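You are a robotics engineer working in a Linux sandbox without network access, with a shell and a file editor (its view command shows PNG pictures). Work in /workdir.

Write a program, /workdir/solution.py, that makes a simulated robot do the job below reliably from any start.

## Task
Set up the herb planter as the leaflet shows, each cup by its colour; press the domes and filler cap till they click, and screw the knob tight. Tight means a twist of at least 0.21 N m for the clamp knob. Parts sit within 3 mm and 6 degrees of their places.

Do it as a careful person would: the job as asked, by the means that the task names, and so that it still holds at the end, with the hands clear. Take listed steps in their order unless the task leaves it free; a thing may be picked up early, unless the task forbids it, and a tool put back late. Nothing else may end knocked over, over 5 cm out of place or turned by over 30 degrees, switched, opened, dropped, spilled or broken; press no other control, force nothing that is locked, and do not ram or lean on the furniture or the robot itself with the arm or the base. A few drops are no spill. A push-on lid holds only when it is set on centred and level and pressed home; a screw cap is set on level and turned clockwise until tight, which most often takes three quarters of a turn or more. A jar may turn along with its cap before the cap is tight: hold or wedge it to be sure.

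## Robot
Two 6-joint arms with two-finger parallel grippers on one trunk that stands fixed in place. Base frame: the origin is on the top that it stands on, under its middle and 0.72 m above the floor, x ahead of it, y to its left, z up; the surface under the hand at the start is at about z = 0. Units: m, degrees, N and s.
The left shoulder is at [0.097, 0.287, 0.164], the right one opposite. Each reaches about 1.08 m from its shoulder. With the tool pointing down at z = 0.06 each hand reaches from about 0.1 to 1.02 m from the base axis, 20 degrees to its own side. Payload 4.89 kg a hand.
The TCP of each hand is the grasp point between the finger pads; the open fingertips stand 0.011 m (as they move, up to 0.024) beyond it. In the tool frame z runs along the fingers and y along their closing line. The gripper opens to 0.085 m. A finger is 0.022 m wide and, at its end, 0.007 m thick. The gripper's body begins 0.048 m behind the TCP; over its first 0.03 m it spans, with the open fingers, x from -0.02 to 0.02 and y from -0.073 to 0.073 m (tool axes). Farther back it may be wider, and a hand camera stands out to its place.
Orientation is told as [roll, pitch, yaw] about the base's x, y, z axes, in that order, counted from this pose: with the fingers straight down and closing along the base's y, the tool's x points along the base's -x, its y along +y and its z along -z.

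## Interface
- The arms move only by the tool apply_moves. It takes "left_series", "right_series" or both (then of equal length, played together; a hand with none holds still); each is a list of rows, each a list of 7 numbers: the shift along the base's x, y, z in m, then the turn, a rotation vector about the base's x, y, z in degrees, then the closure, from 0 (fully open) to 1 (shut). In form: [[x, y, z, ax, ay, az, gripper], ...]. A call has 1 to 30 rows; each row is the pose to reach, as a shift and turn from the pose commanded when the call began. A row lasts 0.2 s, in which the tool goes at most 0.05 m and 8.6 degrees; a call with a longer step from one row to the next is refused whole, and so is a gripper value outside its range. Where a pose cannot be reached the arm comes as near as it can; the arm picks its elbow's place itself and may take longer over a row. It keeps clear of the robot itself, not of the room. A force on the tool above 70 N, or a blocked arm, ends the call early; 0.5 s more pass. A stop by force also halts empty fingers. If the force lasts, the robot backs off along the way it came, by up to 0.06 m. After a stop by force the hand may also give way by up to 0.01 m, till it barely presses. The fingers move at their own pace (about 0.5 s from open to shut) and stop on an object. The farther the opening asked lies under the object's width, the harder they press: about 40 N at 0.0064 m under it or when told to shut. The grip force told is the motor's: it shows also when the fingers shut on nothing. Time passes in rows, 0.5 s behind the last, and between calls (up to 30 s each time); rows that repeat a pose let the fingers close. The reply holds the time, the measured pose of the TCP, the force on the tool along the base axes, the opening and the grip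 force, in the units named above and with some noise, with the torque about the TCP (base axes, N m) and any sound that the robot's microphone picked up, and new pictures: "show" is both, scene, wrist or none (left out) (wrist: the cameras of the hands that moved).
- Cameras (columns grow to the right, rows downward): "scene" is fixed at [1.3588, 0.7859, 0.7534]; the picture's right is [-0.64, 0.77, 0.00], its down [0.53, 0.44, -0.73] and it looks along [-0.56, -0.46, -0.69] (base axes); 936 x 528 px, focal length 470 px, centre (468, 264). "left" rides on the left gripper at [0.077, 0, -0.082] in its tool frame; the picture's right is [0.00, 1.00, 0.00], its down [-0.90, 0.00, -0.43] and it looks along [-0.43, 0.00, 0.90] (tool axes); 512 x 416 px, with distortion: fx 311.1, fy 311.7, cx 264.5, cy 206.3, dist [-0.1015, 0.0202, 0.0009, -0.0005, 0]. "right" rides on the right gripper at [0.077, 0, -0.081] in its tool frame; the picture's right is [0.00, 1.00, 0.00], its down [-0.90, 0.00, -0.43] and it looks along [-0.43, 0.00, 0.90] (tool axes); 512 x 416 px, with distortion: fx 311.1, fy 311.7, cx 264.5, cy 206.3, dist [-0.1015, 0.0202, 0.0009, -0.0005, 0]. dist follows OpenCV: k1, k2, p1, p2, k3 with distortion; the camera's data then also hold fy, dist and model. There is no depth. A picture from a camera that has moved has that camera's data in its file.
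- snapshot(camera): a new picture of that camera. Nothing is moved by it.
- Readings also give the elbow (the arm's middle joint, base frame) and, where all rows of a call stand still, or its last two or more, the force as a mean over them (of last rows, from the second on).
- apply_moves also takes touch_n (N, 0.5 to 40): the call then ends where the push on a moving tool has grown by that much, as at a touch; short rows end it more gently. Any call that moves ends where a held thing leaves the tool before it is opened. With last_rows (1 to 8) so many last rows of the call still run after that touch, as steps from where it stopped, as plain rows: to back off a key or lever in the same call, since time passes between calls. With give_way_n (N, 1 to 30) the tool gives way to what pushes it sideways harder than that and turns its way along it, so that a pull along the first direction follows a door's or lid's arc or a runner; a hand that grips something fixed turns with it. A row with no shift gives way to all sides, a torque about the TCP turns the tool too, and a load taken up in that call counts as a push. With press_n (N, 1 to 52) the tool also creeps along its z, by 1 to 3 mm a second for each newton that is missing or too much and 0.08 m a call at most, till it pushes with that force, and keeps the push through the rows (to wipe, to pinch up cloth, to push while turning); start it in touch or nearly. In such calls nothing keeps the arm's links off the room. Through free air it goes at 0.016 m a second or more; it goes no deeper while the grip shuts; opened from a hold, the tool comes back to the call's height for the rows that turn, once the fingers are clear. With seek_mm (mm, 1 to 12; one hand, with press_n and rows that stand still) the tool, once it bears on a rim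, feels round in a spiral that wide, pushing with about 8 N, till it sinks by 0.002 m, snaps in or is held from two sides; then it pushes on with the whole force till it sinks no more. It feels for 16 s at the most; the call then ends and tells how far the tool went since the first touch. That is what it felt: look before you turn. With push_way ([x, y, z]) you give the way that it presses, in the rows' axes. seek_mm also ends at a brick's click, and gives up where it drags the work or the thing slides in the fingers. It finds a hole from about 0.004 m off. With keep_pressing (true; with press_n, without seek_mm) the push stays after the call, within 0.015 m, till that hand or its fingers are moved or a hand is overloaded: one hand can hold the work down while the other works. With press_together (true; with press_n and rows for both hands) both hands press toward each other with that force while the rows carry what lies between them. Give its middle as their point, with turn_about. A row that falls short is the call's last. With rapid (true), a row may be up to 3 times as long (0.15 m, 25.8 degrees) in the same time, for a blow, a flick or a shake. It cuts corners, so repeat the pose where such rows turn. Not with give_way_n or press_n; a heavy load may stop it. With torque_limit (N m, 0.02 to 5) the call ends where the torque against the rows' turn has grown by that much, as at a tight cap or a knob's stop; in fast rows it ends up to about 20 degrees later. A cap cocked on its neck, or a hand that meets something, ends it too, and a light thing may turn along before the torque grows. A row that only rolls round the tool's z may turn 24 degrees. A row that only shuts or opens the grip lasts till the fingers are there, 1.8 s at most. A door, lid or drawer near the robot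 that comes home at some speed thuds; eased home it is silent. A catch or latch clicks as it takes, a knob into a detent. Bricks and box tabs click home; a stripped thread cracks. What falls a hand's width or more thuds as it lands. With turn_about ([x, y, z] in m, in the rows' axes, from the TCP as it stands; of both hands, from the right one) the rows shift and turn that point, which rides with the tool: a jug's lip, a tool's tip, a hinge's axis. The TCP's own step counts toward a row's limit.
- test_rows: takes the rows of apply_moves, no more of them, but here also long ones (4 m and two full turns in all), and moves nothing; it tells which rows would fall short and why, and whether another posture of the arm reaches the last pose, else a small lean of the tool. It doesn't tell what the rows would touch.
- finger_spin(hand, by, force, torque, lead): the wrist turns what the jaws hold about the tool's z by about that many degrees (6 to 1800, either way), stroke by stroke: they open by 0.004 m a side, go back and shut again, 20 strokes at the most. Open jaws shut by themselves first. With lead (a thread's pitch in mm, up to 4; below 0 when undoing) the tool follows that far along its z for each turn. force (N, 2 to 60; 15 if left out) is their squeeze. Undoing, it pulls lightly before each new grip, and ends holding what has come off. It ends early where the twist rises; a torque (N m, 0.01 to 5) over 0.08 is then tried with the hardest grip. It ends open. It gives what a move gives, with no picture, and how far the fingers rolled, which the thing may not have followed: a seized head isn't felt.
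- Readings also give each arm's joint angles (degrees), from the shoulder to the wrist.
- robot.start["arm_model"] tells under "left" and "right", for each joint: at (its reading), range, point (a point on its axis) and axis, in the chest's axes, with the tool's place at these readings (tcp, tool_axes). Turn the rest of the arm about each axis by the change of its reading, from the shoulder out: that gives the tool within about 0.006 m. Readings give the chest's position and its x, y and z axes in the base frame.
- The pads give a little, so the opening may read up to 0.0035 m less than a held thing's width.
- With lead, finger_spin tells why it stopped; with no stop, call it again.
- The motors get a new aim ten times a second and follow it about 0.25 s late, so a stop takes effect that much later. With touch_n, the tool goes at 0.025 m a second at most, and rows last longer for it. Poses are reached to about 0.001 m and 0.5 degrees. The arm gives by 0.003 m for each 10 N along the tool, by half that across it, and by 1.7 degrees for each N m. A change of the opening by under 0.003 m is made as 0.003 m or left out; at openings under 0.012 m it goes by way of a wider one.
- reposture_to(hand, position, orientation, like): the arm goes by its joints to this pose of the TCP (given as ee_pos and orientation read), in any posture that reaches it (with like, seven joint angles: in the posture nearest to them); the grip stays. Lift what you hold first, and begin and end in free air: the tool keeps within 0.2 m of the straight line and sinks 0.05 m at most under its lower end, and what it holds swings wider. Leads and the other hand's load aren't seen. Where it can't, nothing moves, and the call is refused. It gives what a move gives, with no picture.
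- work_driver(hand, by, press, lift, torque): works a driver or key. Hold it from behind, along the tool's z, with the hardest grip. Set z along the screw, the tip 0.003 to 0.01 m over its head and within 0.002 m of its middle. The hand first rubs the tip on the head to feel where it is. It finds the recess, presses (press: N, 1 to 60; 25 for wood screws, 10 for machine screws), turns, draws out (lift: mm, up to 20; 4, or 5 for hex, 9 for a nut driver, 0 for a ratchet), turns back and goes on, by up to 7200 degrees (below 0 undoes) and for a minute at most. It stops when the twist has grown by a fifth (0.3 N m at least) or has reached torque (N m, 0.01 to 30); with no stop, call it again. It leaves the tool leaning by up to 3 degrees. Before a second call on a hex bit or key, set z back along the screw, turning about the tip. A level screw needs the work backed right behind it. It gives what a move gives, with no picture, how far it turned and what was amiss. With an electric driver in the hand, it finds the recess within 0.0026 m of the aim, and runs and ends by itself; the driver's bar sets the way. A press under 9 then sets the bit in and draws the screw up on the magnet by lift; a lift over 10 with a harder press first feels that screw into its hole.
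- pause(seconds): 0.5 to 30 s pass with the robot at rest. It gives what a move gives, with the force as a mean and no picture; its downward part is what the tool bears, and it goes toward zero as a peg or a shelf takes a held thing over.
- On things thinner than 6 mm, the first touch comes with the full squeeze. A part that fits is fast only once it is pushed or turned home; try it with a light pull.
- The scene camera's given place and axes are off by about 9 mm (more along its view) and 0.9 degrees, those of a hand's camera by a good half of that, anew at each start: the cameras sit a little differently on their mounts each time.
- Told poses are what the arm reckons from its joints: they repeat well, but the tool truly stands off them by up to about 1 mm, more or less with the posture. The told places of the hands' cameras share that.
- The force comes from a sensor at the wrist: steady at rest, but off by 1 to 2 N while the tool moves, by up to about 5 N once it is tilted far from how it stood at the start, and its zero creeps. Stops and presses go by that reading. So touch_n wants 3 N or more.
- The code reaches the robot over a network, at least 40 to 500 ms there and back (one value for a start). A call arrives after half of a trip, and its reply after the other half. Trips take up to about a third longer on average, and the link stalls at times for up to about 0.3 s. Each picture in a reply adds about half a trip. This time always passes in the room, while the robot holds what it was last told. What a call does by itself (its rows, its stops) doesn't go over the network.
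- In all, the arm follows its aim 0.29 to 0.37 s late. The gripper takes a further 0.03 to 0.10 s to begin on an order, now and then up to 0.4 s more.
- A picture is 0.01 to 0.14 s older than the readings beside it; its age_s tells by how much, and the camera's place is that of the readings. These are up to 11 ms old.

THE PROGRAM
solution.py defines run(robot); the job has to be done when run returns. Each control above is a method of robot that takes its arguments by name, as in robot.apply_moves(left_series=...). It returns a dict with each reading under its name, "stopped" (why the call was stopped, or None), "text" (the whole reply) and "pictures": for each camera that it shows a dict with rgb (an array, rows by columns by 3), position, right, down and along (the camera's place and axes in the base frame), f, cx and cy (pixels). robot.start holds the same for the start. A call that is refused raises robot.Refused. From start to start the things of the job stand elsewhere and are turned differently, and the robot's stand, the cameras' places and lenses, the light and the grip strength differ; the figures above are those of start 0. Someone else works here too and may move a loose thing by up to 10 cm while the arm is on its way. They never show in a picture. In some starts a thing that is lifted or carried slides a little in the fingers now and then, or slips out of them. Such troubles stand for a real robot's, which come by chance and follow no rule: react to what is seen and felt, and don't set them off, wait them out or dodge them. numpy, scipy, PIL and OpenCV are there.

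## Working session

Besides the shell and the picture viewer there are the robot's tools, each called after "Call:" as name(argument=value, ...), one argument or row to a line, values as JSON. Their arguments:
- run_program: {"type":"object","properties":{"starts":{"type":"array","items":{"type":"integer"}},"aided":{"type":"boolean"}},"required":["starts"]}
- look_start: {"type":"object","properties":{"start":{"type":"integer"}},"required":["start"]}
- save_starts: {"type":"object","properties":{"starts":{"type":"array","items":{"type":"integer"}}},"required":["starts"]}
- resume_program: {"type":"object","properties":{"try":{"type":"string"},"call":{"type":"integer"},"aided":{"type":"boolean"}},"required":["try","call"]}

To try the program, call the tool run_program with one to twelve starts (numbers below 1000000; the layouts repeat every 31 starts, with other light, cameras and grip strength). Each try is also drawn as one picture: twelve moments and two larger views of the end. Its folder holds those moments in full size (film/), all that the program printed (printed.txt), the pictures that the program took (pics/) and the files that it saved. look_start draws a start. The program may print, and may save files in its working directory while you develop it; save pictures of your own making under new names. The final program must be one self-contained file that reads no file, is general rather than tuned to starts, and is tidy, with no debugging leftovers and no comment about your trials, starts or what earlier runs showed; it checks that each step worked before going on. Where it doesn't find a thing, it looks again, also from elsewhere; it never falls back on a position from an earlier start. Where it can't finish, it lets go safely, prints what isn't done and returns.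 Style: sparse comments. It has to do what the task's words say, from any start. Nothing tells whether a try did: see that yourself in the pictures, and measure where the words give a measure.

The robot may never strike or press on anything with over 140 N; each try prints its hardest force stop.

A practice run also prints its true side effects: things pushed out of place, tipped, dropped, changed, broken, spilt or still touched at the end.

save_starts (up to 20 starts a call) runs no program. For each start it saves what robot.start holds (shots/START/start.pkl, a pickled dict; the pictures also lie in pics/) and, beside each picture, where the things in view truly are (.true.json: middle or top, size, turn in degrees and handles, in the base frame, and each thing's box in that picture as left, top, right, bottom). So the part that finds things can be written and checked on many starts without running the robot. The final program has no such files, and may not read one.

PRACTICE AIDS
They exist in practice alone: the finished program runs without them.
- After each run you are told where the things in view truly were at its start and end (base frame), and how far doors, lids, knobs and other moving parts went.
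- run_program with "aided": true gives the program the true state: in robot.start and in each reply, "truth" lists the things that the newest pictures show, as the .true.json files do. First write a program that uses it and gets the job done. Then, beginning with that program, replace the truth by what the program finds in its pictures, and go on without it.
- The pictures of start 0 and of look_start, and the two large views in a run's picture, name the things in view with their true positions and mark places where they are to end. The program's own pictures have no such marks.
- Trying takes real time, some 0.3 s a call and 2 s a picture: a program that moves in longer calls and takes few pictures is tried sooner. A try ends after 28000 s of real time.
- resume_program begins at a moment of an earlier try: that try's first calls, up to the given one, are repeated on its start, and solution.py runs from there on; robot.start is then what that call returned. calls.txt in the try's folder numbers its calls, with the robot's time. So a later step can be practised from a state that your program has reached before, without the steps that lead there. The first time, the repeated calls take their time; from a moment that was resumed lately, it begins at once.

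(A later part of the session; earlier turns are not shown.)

```bash
cd /workdir && sed -n 295,332p src/i_job.py; cat src/h_plan.py
```

```text
        rooms = [self.planner.room(here.p + way, here.R, self.hand.aperture)[0] for way in ways]
        self.line(here.shifted(ways[int(np.argmax(np.minimum(rooms, 0.002)))]), 0.012)

    def set_aside(self):
        """Sets the held thing down where it can be taken better."""
        (thing, hold), grip = self.held, self.grip
        tool = self.planner.resting_place(thing, hold, grip.width, self.hand.pose, self.hand.joints, grip.seat)
        tool = tool or grip.tool
        self.travel(tool.shifted(0.04 * Z))
        self.picture()
        if angle_between(self.held[1].axis, hold.axis) > 12:
            raise Mishap(f"the {thing.name} has swung in the fingers")
        goal, here = tool @ hold, self.hand.pose
        R = align(thing.pose.axis, goal.axis) @ here.R
        tool = Pose(goal.p - R @ self.held[1].p, R)
        self.line(tool.shifted(0.03 * Z))
        self.line(tool.shifted(-0.005 * Z), 0.003, touch=TOUCH - 1)
        note("aside", thing.name, goal.p / MM, f"tilt {goal.tilt:.0f} tool {angle_between(tool.axis, -Z):.0f}", (self.hand.pose.p - tool.p) / MM)  # dev
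        self.release()

    def aimed(self, seat):
        """The tool pose nearest to the present one that has the held part on its seat."""
        (thing, hold), goal = self.held, self.planner.goal(seat)
        now = self.hand.pose @ hold
        if thing.kind.period:
            R = max((goal.R @ spin for spin in thing.kind.spins), key=lambda R: np.trace(R.T @ now.R))
        else:
            R = align(now.axis, goal.axis) @ now.R
        return Pose(goal.p, R) @ hold.inv

    def height_left(self, seat):
        return (self.hand.pose @ self.held[1]).p[2] - self.planner.goal(seat).p[2]

    def aim(self, seat):
        """Fits the held part and what takes it in one picture; tells whether that is where it was."""
        thing, hold = self.held
        found = self.world.fix_host(seat, [self.picture()])
        if angle_between(self.held[1].axis, hold.axis) > 8 or np.linalg.norm(self.held[1].p - hold.p) > 0.008:


# ---------------------------------------------------------------- planning

HOVER, LIFT, FAR = 0.08, 0.045, 0.05
PILLARS = Shape([lathe((70, 0), (70, 900), x=0, y=0)], step=900)


class Seat:
    """Where a part belongs, in the frame of the thing that takes it (lengths in mm).

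    depth: how far it goes in; pitch: the most that the tool may lean on it; drop: how early it may be let go;
    clicks: it has to be pressed home; peek: from where over the rim it is aimed; feel: the push to seek it with."""

    def __init__(self, part, host, place, depth, pitch=0, drop=0, clicks=False, peek=(0, 0, 25), feel=0):
        self.part, self.host, self.place, self.pitch, self.clicks, self.feel = part, host, place, pitch, clicks, feel
        self.depth, self.drop, self.peek = depth * MM, drop * MM, np.array(peek) * MM


class Grip:
    """A tool pose on a thing, its width there and the opening to come with; direct: it can go to its seat so held."""

    def __init__(self, tool, point, width, opening, seat, direct, cost):
        self.tool, self.point, self.width, self.opening = tool, point, width, opening
        self.seat, self.direct, self.cost = seat, direct, cost


def holds(kind):
    """Ways to hold a thing, in its own frame: places, axes, grip points, widths and how poor each is."""
    rows = []
    for number, (point, width, bite, line) in enumerate(kind.grips):
        lines = circle(1000, 0, n=48) if line is None else np.array([line, -line])
        pitches = np.arange(-180, 180, 7.5)
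        y = np.repeat(lines, len(pitches), 0)
        z = turn(y * np.tile(pitches, len(lines))[:, None]) @ (X if y[0, 2] else -Z)
        x, ones = np.cross(y, z), np.ones(len(y))
        blind = x[:, :2] @ point[:2] > 1  # The camera would be on the far side from the seat.
        for slide, depth, cost in ((0, bite, 0), (0, 3.5, 5), (5, 4, 8), (-5, 4, 8), (7, 2.5, 25), (-7, 2.5, 25)):
            p = (point + slide * x + depth * z) * MM - fingertip(width * MM) * z
            rows.append((p, np.stack([x, y, z], -1), np.outer(ones, point) * MM, ones * width * MM,
                         cost + 30 * blind + 40 * (number > 0 and not kind.period)))
    return [np.concatenate(column) for column in zip(*rows)]


def stack(poses):
    return np.array([pose.p for pose in poses]), np.array([pose.R for pose in poses])


def degrees_of(cosine):
    return np.degrees(np.arccos(np.clip(cosine, -1, 1)))


class Planner:
    def __init__(self, world, arm):
        self.world, self.arm = world, arm
        self.blocked, self.leaflet_margin = [], 0
        self.own_base = Shape([lathe((85, 0), (85, 240), x=arm.base[0] / MM, y=arm.base[1] / MM)], step=900)

    def gaps(self, centres, radii, skip=(), extra=()):
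        """For each row of balls, the least gap to the table and the things, up to FAR."""
        radii = np.broadcast_to(radii, centres.shape[:-1])
        gap = np.minimum(centres[..., 2] - radii, FAR)
        bodies = [(t.kind.body, t.pose) for t in self.world.things if t not in skip]
        for body, pose in bodies + [(shape, Pose()) for shape in extra]:
            local = pose.local(centres)
            outside = np.maximum(np.abs(local - body.middle) - np.ptp(body.corners, axis=0) / 2, 0)
            bound = np.sqrt(np.sum(outside ** 2, -1)) - radii
            near = bound < gap
            if near.any():
                gap[near] = np.minimum(gap[near], np.maximum(bound[near], body.distance(local[near]) - radii[near]))
        return gap.min(-1)

    def room(self, p, R, width, skip=(), held=None):
        """The gap that arm, gripper and load keep in each of these tool poses; -1 where it is out of reach."""
        p, R = np.reshape(p, (-1, 3)), np.reshape(R, (-1, 3, 3))
        joints = self.arm.inverse(p, R)
        room, good = np.full(len(p), -1.0), np.flatnonzero(~np.isnan(joints[:, 0]))
        balls, leaflets = gripper_balls(width), self.world.all("leaflet")
        others = [thing for thing in self.world.things if thing not in leaflets]
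        if held:
            thing, hold = held
            skip = [*skip, thing]
            balls = np.vstack([balls, np.c_[hold(thing.shape.outline), np.zeros(len(thing.shape.outline))]])
        for rows in np.array_split(good, len(good) // 250 + 1) if len(good) else ():
            centres = np.einsum("nij,mj->nmi", R[rows], balls[:, :3]) + p[rows, None]
            _, _, links, radii = self.arm.forward(joints[rows])
            room[rows] = np.min([self.gaps(centres, balls[:, 3], skip, (PILLARS, self.own_base)),
                                 self.gaps(links, radii + 0.004, leaflets + ([held[0]] if held else [])),
                                 self.gaps(links, radii + self.leaflet_margin, others)], 0)
        for blocked in self.blocked:
            room[good] = np.minimum(room[good], (np.abs(joints[good] - blocked)[:, :5].max(1) - 2) / 300)
        return room

    def room_along(self, p, R, ways, width, skip=()):
        """The least gap over shifted copies of tool poses."""
        return np.min([self.room(p + way, R, width, skip) for way in ways], 0)

    def aloft(self, bearing, radius, spin=0, lean=0):
        """A tool pose high over the table."""
        place = self.arm.base * [1, 1, 0] + about_z(bearing) @ [radius, 0, 0.34 if radius < 0.7 else 0.31]
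        return Pose(place, about_z(bearing + spin) @ turn([0, -lean, 0]) @ DOWN)

    def goal(self, seat):
        """The pose of a part on its seat, also while what takes it isn't in place yet."""
        host = self.world.one(seat.host)
        if seat.host == "tank" or host and host.home:
            return host.pose @ seat.place
        return self.goal(next(other for other in SEATS if other.part == seat.host)) @ seat.place

    def placing(self, thing, hold, width, seat, near, margin=0.001):
        """The best tool pose that puts a held thing on its seat, if there is one."""
        goal = self.goal(seat)
        p, R = stack([goal @ Pose(R=spin) @ hold.inv for spin in thing.kind.spins])
        ways = [Z * (seat.drop + rise) for rise in (0.003, seat.depth, seat.depth + HOVER)]
        room = self.room_along(p, R, ways, width + 0.01, [thing])
        twist = self.arm.inverse(p, R)[:, 5]
        cost = np.abs(twist - near[5]) / 20 + np.abs(twist) / 40 - np.minimum(room, 0.012) / MM
        best = np.argmin(np.where(room > margin, cost, np.inf))
        return Pose(p[best], R[best]) if room[best] > margin else None

    def can_do(self, thing, seat):
        """Whether the thing can be picked up, and its seat be reached with the plainest hold."""
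        point, width, bite, line = thing.kind.grips[0]
        hold = Pose(np.array(point) * MM + (fingertip(width * MM) - bite * MM) * Z, about_z(90) @ DOWN).inv
        near = np.zeros(6)
        return self.placing(thing, hold, width * MM, seat, near) is not None and self.grip(thing, seat, near) is not None

    def grip(self, thing, seat, near):
        """The best way to pick a thing up for its seat, from a hand that stands at the joint angles `near`."""
        pose = thing.kind.plain(thing.pose)
        p, R, points, widths, cost = holds(thing.kind)
        pitch = degrees_of(-R[:, 2, 2])
        p, R = pose(p), pose.R @ R
        tilt, roll = degrees_of(-R[:, 2, 2]), np.abs(90 - degrees_of(R[:, 2, 1]))
        joints = self.arm.inverse(p, R)
        stages = (pitch > seat.pitch + 1) * (1 + (pitch > 61 * thing.kind.stands) + (pitch > 136))
        cost = (cost + 100 * stages + 0.3 * tilt + np.maximum(tilt - 45, 0) + 0.8 * roll + 0.5 * pitch
                + np.abs(joints[:, 5] - near[5]) / 15 + np.maximum(np.abs(joints[:, 5]) - 150, 0) / 3
                + np.maximum(30 - joints[:, 2], 0))
        for missed in thing.missed:
            cost += 15 * ((np.abs(R[:, :, 1] @ missed[:, 1]) > 0.9) & (R[:, :, 2] @ missed[:, 2] > 0.95))
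        order = np.flatnonzero((tilt < 76) & ~np.isnan(cost))
        order = order[np.argsort(cost[order])]
        best = (np.inf, None)
        for batch in np.array_split(order, len(order) // 80 + 1):
            if not len(batch) or cost[batch[0]] > best[0]:
                break
            options = []
            for width, spare in [(width, spare) for width in np.unique(widths[batch]) for spare in (0.016, 0.008)]:
                rows, room = self.approachable(thing, p, R, batch[widths[batch] == width], width, width + spare)
                costs = cost[rows] + 8 * (spare < 0.01) + 2 * np.maximum(0.008 - room, 0) / MM
                options += zip(costs, rows, [width + spare] * len(rows))
            for total, k, opening in sorted(options):
                if total >= best[0]:
                    break
                tool = Pose(p[k], R[k])
                direct = not stages[k] and self.placing(thing, tool.inv @ pose, widths[k], seat, joints[k]) is not None
                total += 100 * (not stages[k] and not direct)
                if total < best[0]:
                    best = total, Grip(tool, pose(points[k]), widths[k], opening, seat, direct, total)
        return best[1]

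    def approachable(self, thing, p, R, rows, width, opening):
        """Those rows of tool poses that the open hand can come to and the shut hand can lift from."""
        room = np.full(len(rows), FAR)
        for back, rise, size in ((0, 0, width), (0, 0, opening), (0.025, 0, opening), (0.05, 0, opening),
                                 (HOVER, 0, opening), (0, LIFT, width)):
            room = np.minimum(room, self.room(p[rows] - back * R[rows, :, 2] + rise * Z, R[rows], size, [thing]))
            rows, room = rows[room > 0.001], room[room > 0.001]
        balls = gripper_balls(opening)
        centres = thing.pose.local(np.einsum("nij,mj->nmi", R[rows], balls[:, :3]) + p[rows, None])
        keep = (thing.shape.distance(centres) - balls[:, 3]).min(1, initial=1) > 0.001
        return rows[keep], room[keep]

    @contextlib.contextmanager
    def foreseeing(self, seat):
        """Lets the post and the lamp stand where they will by the time of a seat's step."""
        world, things = self.world, self.world.things
        world.things = things + [Thing(KINDS[s.part], self.goal(s)) for s in SEATS[-3:SEATS.index(seat)]
                                 if not any(thing.home for thing in world.all(s.part))]
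        yield
        world.things = things

    def handy(self, seat):
        """Whether a part will be easy to take when its step has come."""
        thing = self.world.one(seat.part)
        if not (thing and thing.score):
            return False
        with self.foreseeing(seat):
            grip = self.grip(thing, seat, np.zeros(6))
        return bool(grip and grip.direct and (seat.part == "lamp" or spread(thing.middle, self.arm.base) < 0.82))

    def resting_places(self, thing, hold, width, here, near):
        """Tool poses that set a held thing down on free ground, as upright as the grip allows."""
        world, kind = self.world, thing.kind
        xy = grid(world.centre, 0.5, 0.025).reshape(-1, 2)
        reach, size = spread(xy, self.arm.base[:2]), 0.03 + kind.shape.size / 2
        xy = xy[(world.inset(xy) > size + 0.02) & (reach > 0.42) & (reach < 0.8)]
        ground = world.ground(xy, 0.02, [thing])
        rim = world.ground(xy[:, None] + circle(size / MM, 0, n=8)[:, :2], 0.02, [thing])
        balls = with_height(xy, ground)[:, None] + np.outer([size + 0.001, size + 0.06], Z)
        gaps = self.gaps(balls, np.array([size, size + 0.03]), [thing])
        cost = spread(xy, here.p[:2]) + 2 * np.abs(spread(xy, self.arm.base[:2]) - 0.68)
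        cost += 20 * ground
        cost[(gaps < 0) | (rim != ground[:, None]).any(1)] = np.inf
        upright = kind.stands and angle_between(hold.axis, -Z) < 62
        rests = kind.rests[:1] if upright else [rest for rest in kind.rests if abs(rest[2, 2]) < 0.5]
        turns = np.array([about_z(yaw) @ rest @ spin for rest in rests or kind.rests for spin in kind.spins
                          for yaw in (range(0, 360, 30) if kind.period or abs(rest[2, 2]) < 0.5 else [0])])
        tools = turns @ hold.R.T
        tilt = degrees_of(-tools[:, 2, 2])
        turns, tilt = turns[tilt < tilt.min() + 8], tilt[tilt < tilt.min() + 8]
        while np.isfinite(cost.min()):
            k = cost.argmin()
            cost[spread(xy, xy[k]) < 0.04] = np.inf
            p, R = stack([kind.lying(turned, *xy[k], ground[k]) @ hold.inv for turned in turns])
            room = self.room_along(p, R, [0.003 * Z, HOVER * Z, -HOVER * R[:, :, 2]], width + 0.012, [thing])
            outward = turns[:, :2, 2] @ unit(xy[k] - self.arm.base[:2])
            swing = np.abs(self.arm.inverse(p, R)[:, 5] - near[5])
            poor = np.where(room > 0, tilt + 20 * outward + swing / 15 - np.minimum(room, 0.01) / MM, np.inf)
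            if np.isfinite(poor.min()):
                yield Pose(p[poor.argmin()], R[poor.argmin()])

    def resting_place(self, thing, hold, width, here, near, seat):
        """Of the nearest resting places, one where the thing can be taken best for its seat."""
        kept, options = thing.pose, []
        for tool in itertools.islice(self.resting_places(thing, hold, width, here, near), 12):
            thing.pose = tool @ hold
            with self.foreseeing(seat):
                grip = self.grip(thing, seat, self.arm.inverse(tool.p, tool.R)[0])
            options.append((grip.cost + 3 * len(options) if grip else np.inf, len(options), tool))
            if min(options)[0] < 3 * len(options) + (20 if thing.pose.tilt < 30 else 80 + 70 * thing.kind.stands):
                break
        thing.pose = kept
        note("resting", [round(float(o[0])) if o[0] < 1e9 else None for o in options])  # dev
        return min(options)[2] if options else None

    def viewpoint(self, point, distance, width, near, eyes=(), held=None):
        """A tool pose near the joint angles `near` from which the camera sees a point from a new side."""
        bearing = heading(point - self.arm.base)
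        R = np.array([about_z(bearing) @ turn([0, -lean, 0]) @ about_z(spin) @ DOWN
                      for lean in (0, 15, 30, 45, -15) for spin in range(0, 360, 20)])
        eye = point - distance * R @ CAMERA.axis
        p = eye - R @ CAMERA.p
        room = self.room(p, R, width, held=held)
        cost = np.abs(self.arm.inverse(p, R) - near).max(1) + degrees_of((eye - point)[:, 2] / distance)
        cost += 2 * np.maximum(0.04 - room, 0) / MM
        cost += 300 * (self.gaps(np.linspace(point + 0.16 * (eye - point), eye, 25, axis=1), 0.0) < 0.004)
        for other in eyes:
            cost += 8 * np.maximum(25 - degrees_of((eye - point) @ unit(other - point) / distance), 0)
        best = np.argmin(np.where(room > 0.012, cost, np.inf))
        return Pose(p[best], R[best]) if room[best] > 0.012 else None

    def leaflet_grip(self, leaflet, goal):
        """The most central pinch of the leaflet's top edge, in its frame, that can carry it to a goal."""
        down, start = -unit(LEAFLET_TOP), leaflet.pose
        across, grips, costs = np.cross(down, X), [], []
        for shift, lean, spin in itertools.product(range(-160, 161, 40), range(-60, 61, 15), (0, 180)):
            R = turn(lean * across) @ np.c_[X, across, down] @ about_z(spin)
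            grips.append(Pose(LEAFLET_TOP + shift * MM * X + 0.012 * (down - R[:, 2]), R))
            costs.append(abs(shift) + abs(lean))
        room, twists = FAR, []
        for pose in (goal, start):
            leaflet.pose = pose
            p, R = stack([pose @ grip for grip in grips])
            room = np.minimum(room, self.room_along(p, R, [0 * Z, -LIFT * R[:, :, 2]], 0.035))
            twists.append(self.arm.inverse(p, R)[:, 5])
        costs += 20 * np.maximum(0.006 - room, 0) / MM
        costs[(room < -0.002) | (np.ptp(twists, axis=0) > 90)] = np.inf
        return grips[costs.argmin()] if np.isfinite(costs.min()) else None

    def leaflet_fits(self, leaflet, pose):
        """Whether the leaflet would stand on the table there, touching nothing."""
        points = pose(LEAFLET.points)
        others = [t for t in self.world.things if t is not leaflet]
        gaps = [t.shape.distance(t.pose.local(points)).min() for t in others]
        gaps += [LEAFLET.distance(pose.local(t.pose(t.shape.outline))).min() for t in others]
        gaps += [shape.distance(points).min() - 0.02 for shape in (PILLARS, self.own_base)]
        return min(gaps) > 0.002 and self.world.inset(pose([0, 0.09, 0])) > 0

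    def leaflet_goals(self, leaflet, jobs):
        """Places for the leaflet that free some of these parts: first those that free the most, then the nearest."""
        start, barred, goals = leaflet.pose, [job for job in jobs if not self.can_do(*job)], []
        with self.world.without(leaflet):
            barred = [job for job in barred if self.can_do(*job)]
        for way in [far * unit(d) for far in (0.02, 0.05, 0.08, 0.11, 0.14, 0.18) for d in (Y, Y + X, Y - X, X)]:
            leaflet.pose, goal = start @ Pose(way), start @ Pose(way + 0.02 * unit(way))
            if self.leaflet_fits(leaflet, goal):
                goals.append((-sum(self.can_do(*job) for job in barred), len(goals), goal))
        leaflet.pose = start
        note("leaflet_goals", [t.name for t, _ in barred], [(g[0], start.local(g[2].p) / MM) for g in sorted(goals)[:3]])  # dev
        return [goal for freed, _, goal in sorted(goals) if freed]

    def obstacle(self, thing, seat):
        """The leaflet or the loose part that keeps a thing from being brought home, if one does."""
        if self.can_do(thing, seat):
            return None
        ends = [thing.middle, self.goal(seat).p]
        near = [t for t in self.world.loose() if t is not thing and spread(ends, t.middle).min() < 0.2]
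        for suspect in near + self.world.all("leaflet"):
            with self.world.without(suspect):
                if self.can_do(thing, seat):
                    return suspect
        return None

    def path(self, start, goal, width, held, joints):
        """Poses from start to goal: the joints' own way, each pose raised as far as the things need."""
        ends = self.arm.inverse(*stack([start, goal]))
        if np.isnan(ends[0, 0]):
            ends[0] = joints
        if np.isnan(ends).any():
            return None
        p, R, _, _ = self.arm.forward(np.linspace(*ends, 60))
        turns = Rotation.from_matrix(R[1:] @ R[:-1].swapaxes(1, 2)).magnitude()
        way = np.r_[0, np.cumsum(np.maximum(spread(p[1:], p[:-1]) / 0.025, turns / 0.13) + 1e-6)]
        shares = np.interp(np.linspace(0, way[-1], int(way[-1]) + 2), way, np.linspace(0, 1, 60))
        p, R, _, _ = self.arm.forward(ends[0] + np.outer(shares, ends[1] - ends[0]))
        levels = np.unique(np.r_[np.arange(0.06, 0.47, 0.02), start.p[2], goal.p[2]])
        places = with_height(np.repeat(p[:, None, :2], len(levels), 1), levels)
        room = self.room(places, np.repeat(R, len(levels), 0), width, held=held).reshape(len(p), -1)
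        toll = 1 + (10 * levels if held else 0) + (np.maximum(FAR * (0.6 if held else 1) - room, 0) / 0.005) ** 2
        first, last = np.searchsorted(levels, [start.p[2], goal.p[2]])
        toll[room < 0.002] *= 3
        toll[room < np.clip(min(room[0, first], room[-1, last]) - 0.001, -0.008, 0.002)] = np.inf
        for column, level in ((0, first), (-1, last)):
            if room[column, level] > -1:
                tight = np.isinf(toll[column]) & (room[column] > -1) & (np.abs(levels - levels[level] - 0.02) < 0.021)
                toll[column, tight] = 600
        cells = cheapest(toll, levels, (0, first), (len(p) - 1, last))
        return cells and [Pose(places[cell], R[cell[0]]) for cell in cells[1:-1]] + [goal]


def cheapest(toll, levels, start, goal):
    """The cheapest way through a table of columns and levels."""
    queue, came = [(0.0, start, None)], {}
    while queue:
        total, cell, before = heapq.heappop(queue)
        if cell in came:
            continue
        came[cell] = before
        if cell == goal:
            cells = [cell]
            while came[cells[-1]]:
                cells.append(came[cells[-1]])
            return cells[::-1]
        for across, up in ((1, 0), (1, 1), (1, -1), (0, 1), (0, -1)):
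            column, level = cell[0] + across, cell[1] + up
            if column < len(toll) and 0 <= level < len(levels) and np.isfinite(toll[column, level]):
                length = np.hypot(across, (levels[level] - levels[cell[1]]) / 0.02)
                heapq.heappush(queue, (total + length * toll[column, level], (column, level), cell))
    return None
```

```bash
cd /workdir && cat src/g_find.py
```

```text
# ---------------------------------------------------------------- finding things

class Thing:
    def __init__(self, kind, pose, score=0.0):
        self.kind, self.shape, self.name, self.pose, self.score = kind, kind.shape, kind.name, pose, score
        self.home, self.failures, self.missed = False, 0, []

    @property
    def middle(self):
        return self.pose(self.shape.middle)


def overlaps(a, b):
    """Whether two things of one kind are too near each other to be two."""
    return a.name == b.name and spread(a.middle, b.middle) < max(0.8 * np.ptp(a.shape.corners, axis=0).min(), 0.018)


def evidence(views, tint, points):
    """The mean, over the pictures that show them, of a colour at these points."""
    total, count = np.zeros((2,) + points.shape[:-1])
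    for view in views:
        uv = view.project(points)
        seen = sample(view.clear, uv)
        total += sample(view.tint(tint), uv) * seen
        count += seen
    return total / 255 / (count + 0.3)


def grid(centre, half, cell):
    steps = np.arange(-round(half / cell), round(half / cell) + 1) * cell
    return np.stack(np.meshgrid(centre[0] + steps, centre[1] + steps, indexing="ij"), -1)


def with_height(xy, z):
    return np.concatenate([xy, np.broadcast_to(z, xy.shape[:-1])[..., None]], -1)


def contrast(views, kind, pose, blockers):
    """How much more of its colour lies just inside a thing's outline than outside."""
    gains = []
    for view in views:
        eye, shape = view.pose.p, kind.shape
        index, outline = shape.visible(pose.local(eye))
        index = index[outline]
        points = pose(shape.points[index])
        uv = view.project(points)
        along = view.project(points + shape.tangents[index] @ pose.R.T * MM) - uv
        out = along[:, ::-1] * [1, -1] / (np.linalg.norm(along, axis=1, keepdims=True) + 1e-9)
        bulge = view.project(points + (shape.first + shape.second)[index] @ pose.R.T * MM) - uv
        width = max(2.5, 0.0024 * view.focal[0] / np.linalg.norm(eye - pose(shape.middle)))
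        out *= np.where(np.sum(out * bulge, 1) < 0, -width, width)[:, None]
        keep = view.shows(points) & (sample(view.clear, uv + out) > 0)
        for other, place in blockers:
            keep &= ~other.crossings(place.local(points), place.local(eye))[0]
        gains += list(view.excess(kind.edge_tint, uv - out, uv + out)[keep])
    return np.sum(gains) / (len(gains) + 5)


def deck_way_round(views, pose):
    """Of the deck's two ways round, the one whose filler hole lies where the pictures show no white."""
    poses = [pose, pose @ Pose(R=about_z(180))]
    whites = [np.concatenate([sample(v.tint("white"), v.project(hole))[v.shows(hole)] for v in views])
              for hole in (p(circle(5, DECK_THICK, *FILLER_HOLE, n=8)) for p in poses)]
    return poses[int(min(map(len, whites)) > 0 and whites[1].mean() < whites[0].mean() - 50)]


def in_fingers(view, kind, tool, pose, pivot):
    """Fits a held thing, which may have slid down or swung about a pivot between the pads."""
    shape, across = kind.shape, tool.R[:, 1]
    down = unit(across * across[2] - Z)

    def fitted(start, slack=(4, 1, 4, 1, 9, 0.5), reaches=(20, 14, 9, 6, 4, 3, 2)):
        return Thing(kind, *fit([view], shape, start, slack, reaches, kind.edge_tint, axes=tool.R, pivot=pivot))

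    best = fitted(pose, (0.8, 0.5, 0.8, 0.4, 1, 0.5), (6, 4, 3, 2, 2))
    if shape.clear:  # What shows through it would mislead a wider fit.
        note("hold", kind.name, f"{tool.local(best.pose.p) / MM - tool.local(pose.p) / MM} {best.score:.2f}")  # dev
        return best
    free = max(fitted(pose), fitted(pose, (3, 1, 3, 4, 4, 2), (8, 6, 4, 3, 2, 2)), key=lambda thing: thing.score)
    note("hold", kind.name, *[f"{tool.local(t.pose.p) / MM - tool.local(pose.p) / MM} {turn_of(t.pose.R @ pose.R.T) @ across:.1f} {t.score:.2f}" for t in (best, free)])  # dev
    shift = np.linalg.norm(view.project(free.pose(shape.outline)) - view.project(best.pose(shape.outline)), axis=1)
    rise = free.pose(pose.local(pivot))[2] - pivot[2]
    if free.score > best.score + (0.07 if shift.max() > 2.5 else 0.2) + 30 * max(rise - MM, 0):
        best = free
    if best.score < 0.52:
        step = 7 if kind.name == "post" else 20
        swung = [pose.turned(swing * across, pivot) for swing in step * np.arange(-(105 // step), 105 // step + 1)]
        fits = [fitted(start.shifted(slide * down)) for start in swung for slide in np.arange(-0.009, 0.046, 0.009)
                if start(shape.centre)[2] < pose(shape.centre)[2] + shape.size / 5 + 0.005
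                and shape.distance(start.local(pivot - slide * down)) < 0.009]
        other = max(fits, key=lambda thing: thing.score)
        note("hold search", kind.name, len(fits), tool.local(other.pose.p) / MM - tool.local(pose.p) / MM, f"{turn_of(other.pose.R @ pose.R.T) @ across:.1f} {other.score:.2f}")  # dev
        best = other if other.score > max(best.score + 0.15, free.score + 0.05, 0.47) else best
    return best


class World:
    """What is known of the things on the table."""

    def __init__(self, base):
        self.things, self.mirages, self.base, self.edges = [], [], base, None
        self.centre, self.reach = base[:2] + [0.5, -0.04], 0.72

    def map_table(self, views):
        xy = grid(self.centre, self.reach + 0.15, 0.01)
        labels, _ = ndimage.label(ndimage.binary_opening(evidence(views, "table", with_height(xy, 0)) > 0.6,
                                                         np.ones((3, 3))))
        self.edges = ConvexHull(xy[(np.bincount(labels.ravel()) > 20)[labels] & (labels > 0)]).equations

    def inset(self, xy):
        """How far points lie inside the table's edge."""
        return -(xy[..., :2] @ self.edges[:, :2].T + self.edges[:, 2]).max(-1)

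    def all(self, name):
        return [thing for thing in self.things if thing.name == name]

    def one(self, name):
        return next(iter(self.all(name)), None)

    def loose(self):
        return [thing for thing in self.things if thing.kind.grips and not thing.home]

    @contextlib.contextmanager
    def without(self, thing):
        things, self.things = self.things, [other for other in self.things if other is not thing]
        yield
        self.things = things

    def ground(self, xy, under=1.0, skip=()):
        """The height of the surface that a loose thing would lie on."""
        z = np.zeros(np.shape(xy)[:-1])
        for thing in self.things:
            top = thing.pose.p[2] + {"tray": 0.008, "stand": 0.008, "deck": 0.005, "tank": 0.004}.get(thing.name, 9)
            if top < under and thing not in skip:
                low, high = np.vstack(thing.shape.solids[0]).min(0), np.vstack(thing.shape.solids[0]).max(0)
                local = thing.pose.local(with_height(np.asarray(xy), top))
                z = np.where(((local > low) & (local < high))[..., :2].all(-1), np.maximum(z, top), z)
        return z

    def resting(self, kind, pose, skip):
        """The poses that a thing may settle in about a given one, also across the edge of a board."""
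        middle = pose(kind.shape.middle)
        R = kind.nearest_rest(pose)[1]
        if kind.level:
            return [kind.lying(R, *middle[:2], kind.floor)]
        flat = kind.lying(R, *middle[:2], 0)
        points, middle, under = flat(kind.shape.points), flat(kind.shape.centre), middle[2] + 0.01
        points = points[points[:, 2] < 0.012]
        rises = self.ground(points[:, :2], under, skip) - points[:, 2]
        if np.ptp(rises + points[:, 2]) < MM:
            return [flat.shifted(rises.max() * Z)]
        poses = []
        for offset in (0 * X, X, Y, -X, -Y):
            plane = linprog([*(0.002 + kind.shape.size / 25) * offset[:2], 1], -with_height(points[:, :2] - middle[:2], 1), -rises,
                            bounds=[(-0.45, 0.45)] * 2 + [(-1, 1)]).x
            leaning = Pose(middle, align(Z, [-plane[0], -plane[1], 1])) @ Pose(-middle) @ flat
            corners = leaning(kind.shape.points)
            if all(apart(kind, leaning, other)[1] > 3 for other in poses):
                poses.append(leaning.shifted((self.ground(corners[:, :2], under, skip) - corners[:, 2]).max() * Z))
        return poses

    def unlikeliness(self, kind, pose, skip):
        """A penalty for a pose that floats, is sunk into the ground or leans on nothing."""
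        points = pose(kind.shape.points[::3])
        heights = points[:, 2] - self.ground(points[:, :2], pose(kind.shape.middle)[2] + 0.01, skip)
        gaps = np.min([t.kind.body.distance(t.pose.local(points)) for t in self.things if t not in skip]
                      + [points[:, 2] + 1], 0)
        loose = min(heights.min(), max(gaps.min(), 0)) if heights.min() > 0 else -np.percentile(heights, 3)
        leaning = all(angle_between(pose.axis, rest.axis) > 7 for rest in self.resting(kind, pose, skip))
        return 0.03 * np.clip(loose / MM - 1.5, 0, 8) + 0.15 * (leaning and gaps[heights > 0.005].min(initial=1) > 0.003)

    def blockers(self, point, radius, views, skip=()):
        """Things that may hide some of a ball from these pictures."""
        found = []
        for thing in self.things:
            if thing in skip or thing.name == "stand" and thing.shape.distance(thing.pose.local(point)) < 0:
                continue
            lines = np.vstack([np.linspace(point, view.pose.p, 40) for view in views])
            if thing.kind.body.distance(thing.pose.local(lines)).min() < radius:
                found.append((thing.kind.body, thing.pose))
        return found

    def best_views(self, views, kind, pose, skip=(), most=5):
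        """The nearest pictures that show a thing well."""
        points = pose(kind.shape.probes(2 * MM, 30)[0])
        ranked = []
        for view in views:
            seen = view.shows(points)
            if seen.mean() > 0.25:
                for shape, place in self.blockers(pose(kind.shape.middle), kind.shape.radius, [view], skip):
                    seen &= ~shape.crossings(place.local(points), place.local(view.pose.p))[0]
                if seen.mean() > 0.25:
                    ranked.append((seen.mean() / np.linalg.norm(view.pose.p - points.mean(0)), len(ranked), view))
        return [view for *_, view in sorted(ranked, reverse=True)[:most]]

    def refine(self, kind, pose, views, skip=(), play=5.0, reaches=(6, 4, 3, 2, 2)):
        """Fits a thing as it rests flat and, if that explains the pictures clearly worse, leaning on something."""
        views = self.best_views(views, kind, pose, skip)
        if not views:
            return Thing(kind, pose)
        middle = pose(kind.shape.middle)
        blockers = self.blockers(middle, kind.shape.radius, views, skip)

        def fitted(start, slack, handicap):
            result, score = fit(views, kind.shape, start, slack, reaches, kind.edge_tint, blockers)
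            if kind.edge_tint:
                score = np.sqrt(score * max(contrast(views, kind, result, blockers), 0.02))
            if kind is KINDS["deck"]:
                result = deck_way_round(views, result)
            handicap += 0.2 * sum(t.kind is kind and spread(t.middle, middle) < 0.015 for t in self.mirages)
            return Thing(kind, result, score - handicap - kind.doubt * (kind.nearest_rest(result)[0] > 0))

        rests = self.resting(kind, pose, skip)
        spin = 0 if kind.period == 0 and abs(kind.nearest_rest(pose)[1][2, 2]) > 0.99 else 2 * play
        sway = [2 * (angle_between(rest.axis, kind.nearest_rest(rest)[1][:, 2]) > 1) for rest in rests]
        best = max((fitted(rest, [play, play, 0.4, s, s, spin], 0) for rest, s in zip(rests, sway)), key=lambda t: t.score)
        if kind.level:
            best.pose.p[2] = rests[0].p[2]
        if kind.level or best.score > 0.85:
            return best
        leaning = all(np.linalg.norm(r.p - pose.p) > 0.002 or angle_between(r.axis, pose.axis) > 3 for r in rests)
        free = fitted(pose if leaning else best.pose, [play, play, play, 9, 9, spin], 0.05)
        free.score -= self.unlikeliness(kind, free.pose, skip)
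        return max(best, free, key=lambda thing: thing.score)

    def spots(self, kind, views, centre, reach, most, skip):
        """Places where the pictures agree on a patch of the thing's colour and size."""
        shape = kind.shape
        cell = np.clip(shape.size / 16, 4 * MM, 16 * MM)
        xy = grid(centre, reach, cell)
        low = kind.lying(kind.rests[0], 0, 0, 0)(shape.middle)[2]
        points = with_height(xy, kind.floor + low if kind.level else self.ground(xy, skip=skip) + min(low, 0.02))
        patch = evidence(views, kind.tint, points)
        blur = max(np.ptp(shape.corners, axis=0)[:2].min() / 4 / cell, 0.8)
        patch = ndimage.gaussian_filter(patch, blur) - 0.8 * ndimage.gaussian_filter(patch, 3 * blur)
        peaks = (patch == ndimage.maximum_filter(patch, int(2.5 * blur) * 2 + 1)) & (patch > 0.03)
        patch *= np.interp(self.inset(xy), [-0.16, -0.15, -0.02], [0, 0.5, 1])
        peaks &= (patch > 0) & (spread(xy, self.base[:2]) > 0.2) & (spread(xy, 0) > 0.1) & (xy[..., 0] > 0)
        for leaflet in set(self.all("leaflet")) - set(skip):
            peaks &= LEAFLET.distance(leaflet.pose.local(with_height(xy, 0.001))) > 0
        return points[peaks][np.argsort(-patch[peaks])][:most]

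    def guesses(self, kind, views, spot, rests, skip):
        """The resting poses near a spot that best match where the pictures show the thing's colour."""
        shape = kind.shape
        cell = np.clip(shape.size / 22, 2.5 * MM, 12 * MM)
        half = 8 * cell + shape.radius + 3 * cell
        ground = kind.floor if kind.level else float(self.ground(spot[:2], skip=skip))
        levels = ground + np.arange(0, np.ptp(shape.corners[:, 2]) + (0 if kind.level else 0.03), cell) + cell / 2
        xy = grid(spot, half, cell)
        near = [v for v in views if v.shows(spot + shape.corners[::7] - shape.middle).any()]
        volume = evidence(near, kind.tint, np.stack([with_height(xy, z) for z in levels], 2))
        corner = np.r_[xy[0, 0], levels[0]]
        shifts = with_height(grid((0, 0), 8, 1), 0).reshape(-1, 3).astype(int)
        found = []
        for k, rest in enumerate(rests):
            period = kind.period if abs(rest[2, 2]) > 0.99 else 360
            for yaw in np.arange(0, max(period, 1), 7.5 if shape.size > 0.1 else 15):
                pose = kind.lying(about_z(yaw) @ rest, *spot[:2], ground)
                means = []
                for probes in shape.probes(cell):
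                    index = np.round((pose(probes) - corner) / cell).astype(int)
                    index[:, 2] = np.clip(index[:, 2], 0, len(levels) - 1)
                    means.append(volume[tuple(np.moveaxis(index + shifts[:, None], -1, 0))].mean(1))
                score = means[0] - 0.8 * means[1]
                found.append((score.max(), k, pose.shifted(shifts[score.argmax()] * cell)))
        distinct = []
        for score, k, pose in sorted(found, key=lambda f: -f[0]):
            rivals = [other for _, rest, other in distinct if rest == k]
            if len(rivals) < (2 if len(rests) > 1 else 3) and all(apart(kind, pose, o)[1] > 40 for o in rivals):
                distinct.append((score, k, pose))
        return [(score, pose) for score, _, pose in distinct if not self.taken(kind, pose, skip)]

    def taken(self, kind, pose, skip=()):
        """Whether a known thing already fills this place."""
        points, others = pose(kind.shape.probes(3 * MM, 40)[0]), [t for t in self.things if t not in skip]
        return any(overlaps(Thing(kind, pose), thing) for thing in others) or any(
            np.mean(thing.kind.body.distance(thing.pose.local(points)) < 0.001) > 0.45
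            for thing in others if kind.level or thing.kind.tint != "wood")

    def second_thoughts(self, thing, views, skip):
        """Tries the poses that look much alike: any rest of a squat thing or the pump, a lying post or the leaflet shifted."""
        kind, middle, poses = thing.kind, thing.shape.middle, []
        if kind.shape.size < 0.03 and 0.3 < thing.score < 0.8:
            turns = [about_z(yaw) @ rest for rest in kind.rests for yaw in range(0, 360, 30 if rest[2, 0] ** 2 > 0.5 else 360)]
            poses = [Pose(thing.middle, R) @ Pose(-middle) for R in turns]
        elif kind.name == "pump" and 0.25 < thing.score < 0.7:
            body, level = 0.017 * Z, thing.pose.R[:, np.abs(thing.pose.R[2, :2]).argmin()]
            poses = [Pose(thing.pose(body), about_z(heading(level) + yaw) @ rest) @ Pose(-body)
                     for rest in kind.rests for yaw in range(0, 360, 90)]
        elif kind.name == "post" and thing.score < 0.6 and thing.pose.tilt > 60:
            poses = [thing.pose @ Pose(middle + shift * Z, turn(flip * X)) @ Pose(-middle)
                     for shift in np.arange(-0.06, 0.061, 0.008) for flip in (0, 180)]
        elif kind.name == "leaflet" and thing.score < 0.55:
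            starts = [thing.pose @ Pose(shift * Y, about_z(yaw)) for shift in (0, 0.04, -0.04) for yaw in (0, 10, -10)]
            poses = [fit(views, LEAFLET, start, [20, 20, 0.4, 0, 0, 8], (40, 28, 20, 14, 9), "white")[0]
                     for start in starts]
        return max([thing] + [self.refine(kind, pose, views, skip) for pose in poses], key=lambda t: t.score)

    def examine(self, kind, views, spot, guesses, skip):
        """The best fit among first guesses; where that is poor, among leaning and shifted ones too."""
        large = kind.shape.size > 0.1

        def best(poses, *others):
            reaches = (14, 9, 6, 4, 3, 2) if large else (6, 4, 3, 2)
            fits = [self.refine(kind, pose, views, skip, 10 if large else 5, reaches) for pose in poses]
            return max(fits + list(others), key=lambda t: t.score)

        thing = best([pose for score, pose in guesses if score > 0.55 * guesses[0][0]])
        thing = self.second_thoughts(thing, views, skip)
        if thing.score < 0.6 and guesses[0][0] > 0.15:
            if large:
                poses = [thing.pose @ Pose(kind.shape.size / 8 * d) for d in (0 * X, X, -X, Y, -Y)]
                poses.append(thing.pose @ Pose(2 * kind.shape.solids[0][0].mean(0) * [1, 1, 0], about_z(180)))
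            else:
                leans = [turn([0, tilt, 0]) for tilt in (18, 45, 135)]
                poses = [thing.pose] + [pose for _, pose in self.guesses(kind, views, spot, leans, skip)[:3]]
            thing = best(poses, thing)
        return thing

    def search(self, kind, views, centre, reach, count=1, skip=()):
        """The best matches for a kind of thing among those not yet known."""
        options = [(spot, self.guesses(kind, views, spot, kind.rests, skip))
                   for spot in self.spots(kind, views, centre, reach, count + 5, skip)]
        options = sorted([o for o in options if o[1]], key=lambda o: -o[1][0][0])
        found = []
        for spot, guesses in options:
            sure = sum(thing.score > 0.55 for thing in found) >= count
            if guesses[0][0] < (0.7 * options[count - 1][1][0][0] if sure else 0.08):
                break
            if any(t.score > 0.55 and spread(t.middle, guesses[0][1](kind.shape.middle)) < 0.015 for t in found):
                continue
            thing = self.examine(kind, views, spot, guesses, skip)
            twins = [t for t in found if overlaps(t, thing)]
            if not self.taken(kind, thing.pose, skip) and all(t.score < thing.score for t in twins):
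                found = [t for t in found if t not in twins] + [thing]
        return sorted([t for t in found if t.score > 0.25], key=lambda thing: -thing.score)[:count]

    def well_seen(self, thing, views):
        return max(view.shows(thing.pose(thing.shape.outline)).mean() for view in views) > 0.6

    def planter(self):
        return [thing for thing in self.things if thing.home or thing.name == "tank"]

    def anchor(self):
        """The part by which the planter is followed."""
        return next((thing for thing in self.things if thing.kind is SEATED_DECK), self.one("tank"))

    def put(self, thing, pose):
        """Gives a thing a new pose; the tank and the parts in it move as one."""
        motion = pose @ thing.pose.inv
        motion.R = turn(turn_of(motion.R))
        for other in self.planter() if thing in self.planter() else [thing]:
            other.pose = motion @ other.pose

    def track(self, thing, views):
        """Finds a thing again, where it was or, in the newest picture, nearby."""
        found = self.refine(thing.kind, thing.pose, views, [thing], reaches=(9, 6, 4, 3, 2, 2))
        found = self.second_thoughts(found, views, [thing])
        if found.score < 0.5:
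            skip = self.planter() if thing in self.planter() else [thing]
            others = self.search(thing.kind, views if thing.kind.level else views[-1:], thing.middle, 0.15, 1, skip)
            note("track", thing.name, f"{found.score:.2f}", [((t.middle - thing.middle) / MM, round(t.pose.tilt), round(float(t.score), 2)) for t in others])  # dev
            needed = max(found.score + 0.2, 0.5) if thing.kind.level else max(found.score + 0.1, 0.38)
            found = next((t for t in others if t.score > needed), found)
        if found.score < 0.25 or any(overlaps(found, other) for other in self.things if other is not thing):
            return False
        if thing.kind is SEATED_DECK and abs(wrap(found.pose.yaw - thing.pose.yaw)) > 90:
            found.pose = found.pose @ Pose(R=about_z(180))
        self.put(thing, found.pose)
        thing.score = found.score
        return True

    def refit(self, thing, views, slack, reaches=(6, 4, 3, 2, 2), **options):
        """Fits a part of the planter about its known pose; returns the pose and how well the pictures confirm it."""
        blockers = self.blockers(thing.middle, thing.shape.radius, views, [thing])
        return fit(views, thing.shape, thing.pose, slack, reaches, thing.kind.edge_tint, blockers, **options)

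    def fix_host(self, seat, views):
        """Refits the planter, and then the part of it that has this seat; tells whether it is there."""
        host = self.one(seat.host)
        for part in dict.fromkeys([self.anchor(), self.one("tank")]):
            pose, score = max((self.refit(part, views, [1.5, 1.5, 0.6, 0, 0, 1], reaches)
                               for reaches in ((3, 2, 2), (9, 6, 4, 3, 2, 2))), key=lambda f: f[1])
            note("anchor", part.name, (pose.p - part.pose.p) / MM, f"{wrap(pose.yaw - part.pose.yaw):.2f} {score:.2f}")  # dev
            if score > 0.35:
                self.put(part, Pose([*pose.p[:2], part.pose.p[2]], pose.R))
                break
        if host is self.anchor():
            return score > 0.35
        mouth = (host.pose @ seat.place)(seat.depth * Z)
        if host.name == "post":
            pose, own = max((self.refit(host, views, [0.4, 0.4, 0.2, 1, 1, 2], (reach, 6, 4, 3, 2, 2), focus=mouth,
                                        pivot=host.pose(0.02 * Z)) for reach in (6, 11, 18)), key=lambda f: f[1])
        else:
            pose, own = self.refit(host, views, [0.8, 0.8, 0.1, 0, 0, 0], (7, 5, 3, 2, 2),
                                   focus=mouth if host.name == "tank" else None)
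        note("host", host.name, ((pose @ seat.place)(seat.depth * Z) - mouth) / MM, f"{wrap(pose.yaw - host.pose.yaw):.2f} {own:.2f}")  # dev
        if own > 0.35:
            host.pose = pose
        return score > 0.35 or own > 0.5

    def post_in_holder(self, views):
        """The post, if the pictures show its edges over the stand's holder; that also tells the stand's way round."""
        options = []
        for stand in self.all("stand"):
            for quarter in range(4):
                start = stand.pose @ Pose(R=about_z(90 * quarter))
                board = self.examine(stand.kind, views, start.p, [(1, start)], [stand]).pose
                start = board @ at(*POST_HOLDER)
                pose, edges = fit(self.best_views(views, KINDS["post"], start, [stand]), POST, start,
                                  [2, 2, 0.4, 1.5, 1.5, 3], (6, 4, 3, 2), blockers=[(STAND, board)], pivot=start.p)
                options.append((edges, quarter, pose, board))
                if edges > 0.5:
                    break
            edges, _, pose, board = max(options)
            if edges > 0.3:
                stand.pose = board
                return [Thing(KINDS["post"], pose, edges)]
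        return []

    def complete(self, views, names):
        """Looks through the pictures for the things of these kinds that aren't known yet."""
        for kind in (KINDS[name] for name in names):
            missing = kind.count - len(self.all(kind.name))
            if missing:
                self.things += (kind.name == "post" and self.post_in_holder(views)
                                or self.search(kind, views, self.centre, self.reach, missing))
            if kind.name == "leaflet":
                for view in views:
                    self.hide_leaflet(view)

    def hide_leaflet(self, view):
        for leaflet in self.all("leaflet"):
            face = leaflet.pose(np.mgrid[-0.211:0.2111:12j, 0:1:9j].reshape(2, -1).T @ [X, LEAFLET_TOP])
            face = face[view.pose.local(face)[:, 2] > 0.04]
            if len(face) > 2:
                mask = np.zeros_like(view.clear)
                view.cover(cv2.fillConvexPoly(mask, cv2.convexHull(np.int32(view.project(face))), 1), 0)

    def height_error(self, views):
        """How much too high the pictures put the large things that stand on the table."""
        errors = [fit(self.best_views(views, t.kind, t.pose, [t]), t.shape, t.pose, [4, 4, 6, 0, 0, 2],
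                      (6, 4, 3, 2, 2), t.kind.tint)[0].p[2] for t in self.all("tank") + self.all("tray")]
        return np.mean(errors or [0])


def apart(kind, a, b):
    """Distance and angle between two poses of a thing, as far as its symmetry lets one tell."""
    middle = kind.shape.middle
    if kind.period == 0:
        return np.linalg.norm(a(middle) - b(middle)), angle_between(a.axis, b.axis)
    angles = [np.linalg.norm(turn_of(a.R.T @ b.R @ about_z(spin))) for spin in range(0, 360, kind.period)]
    return np.linalg.norm(a(middle) - b(middle)), min(angles)
```

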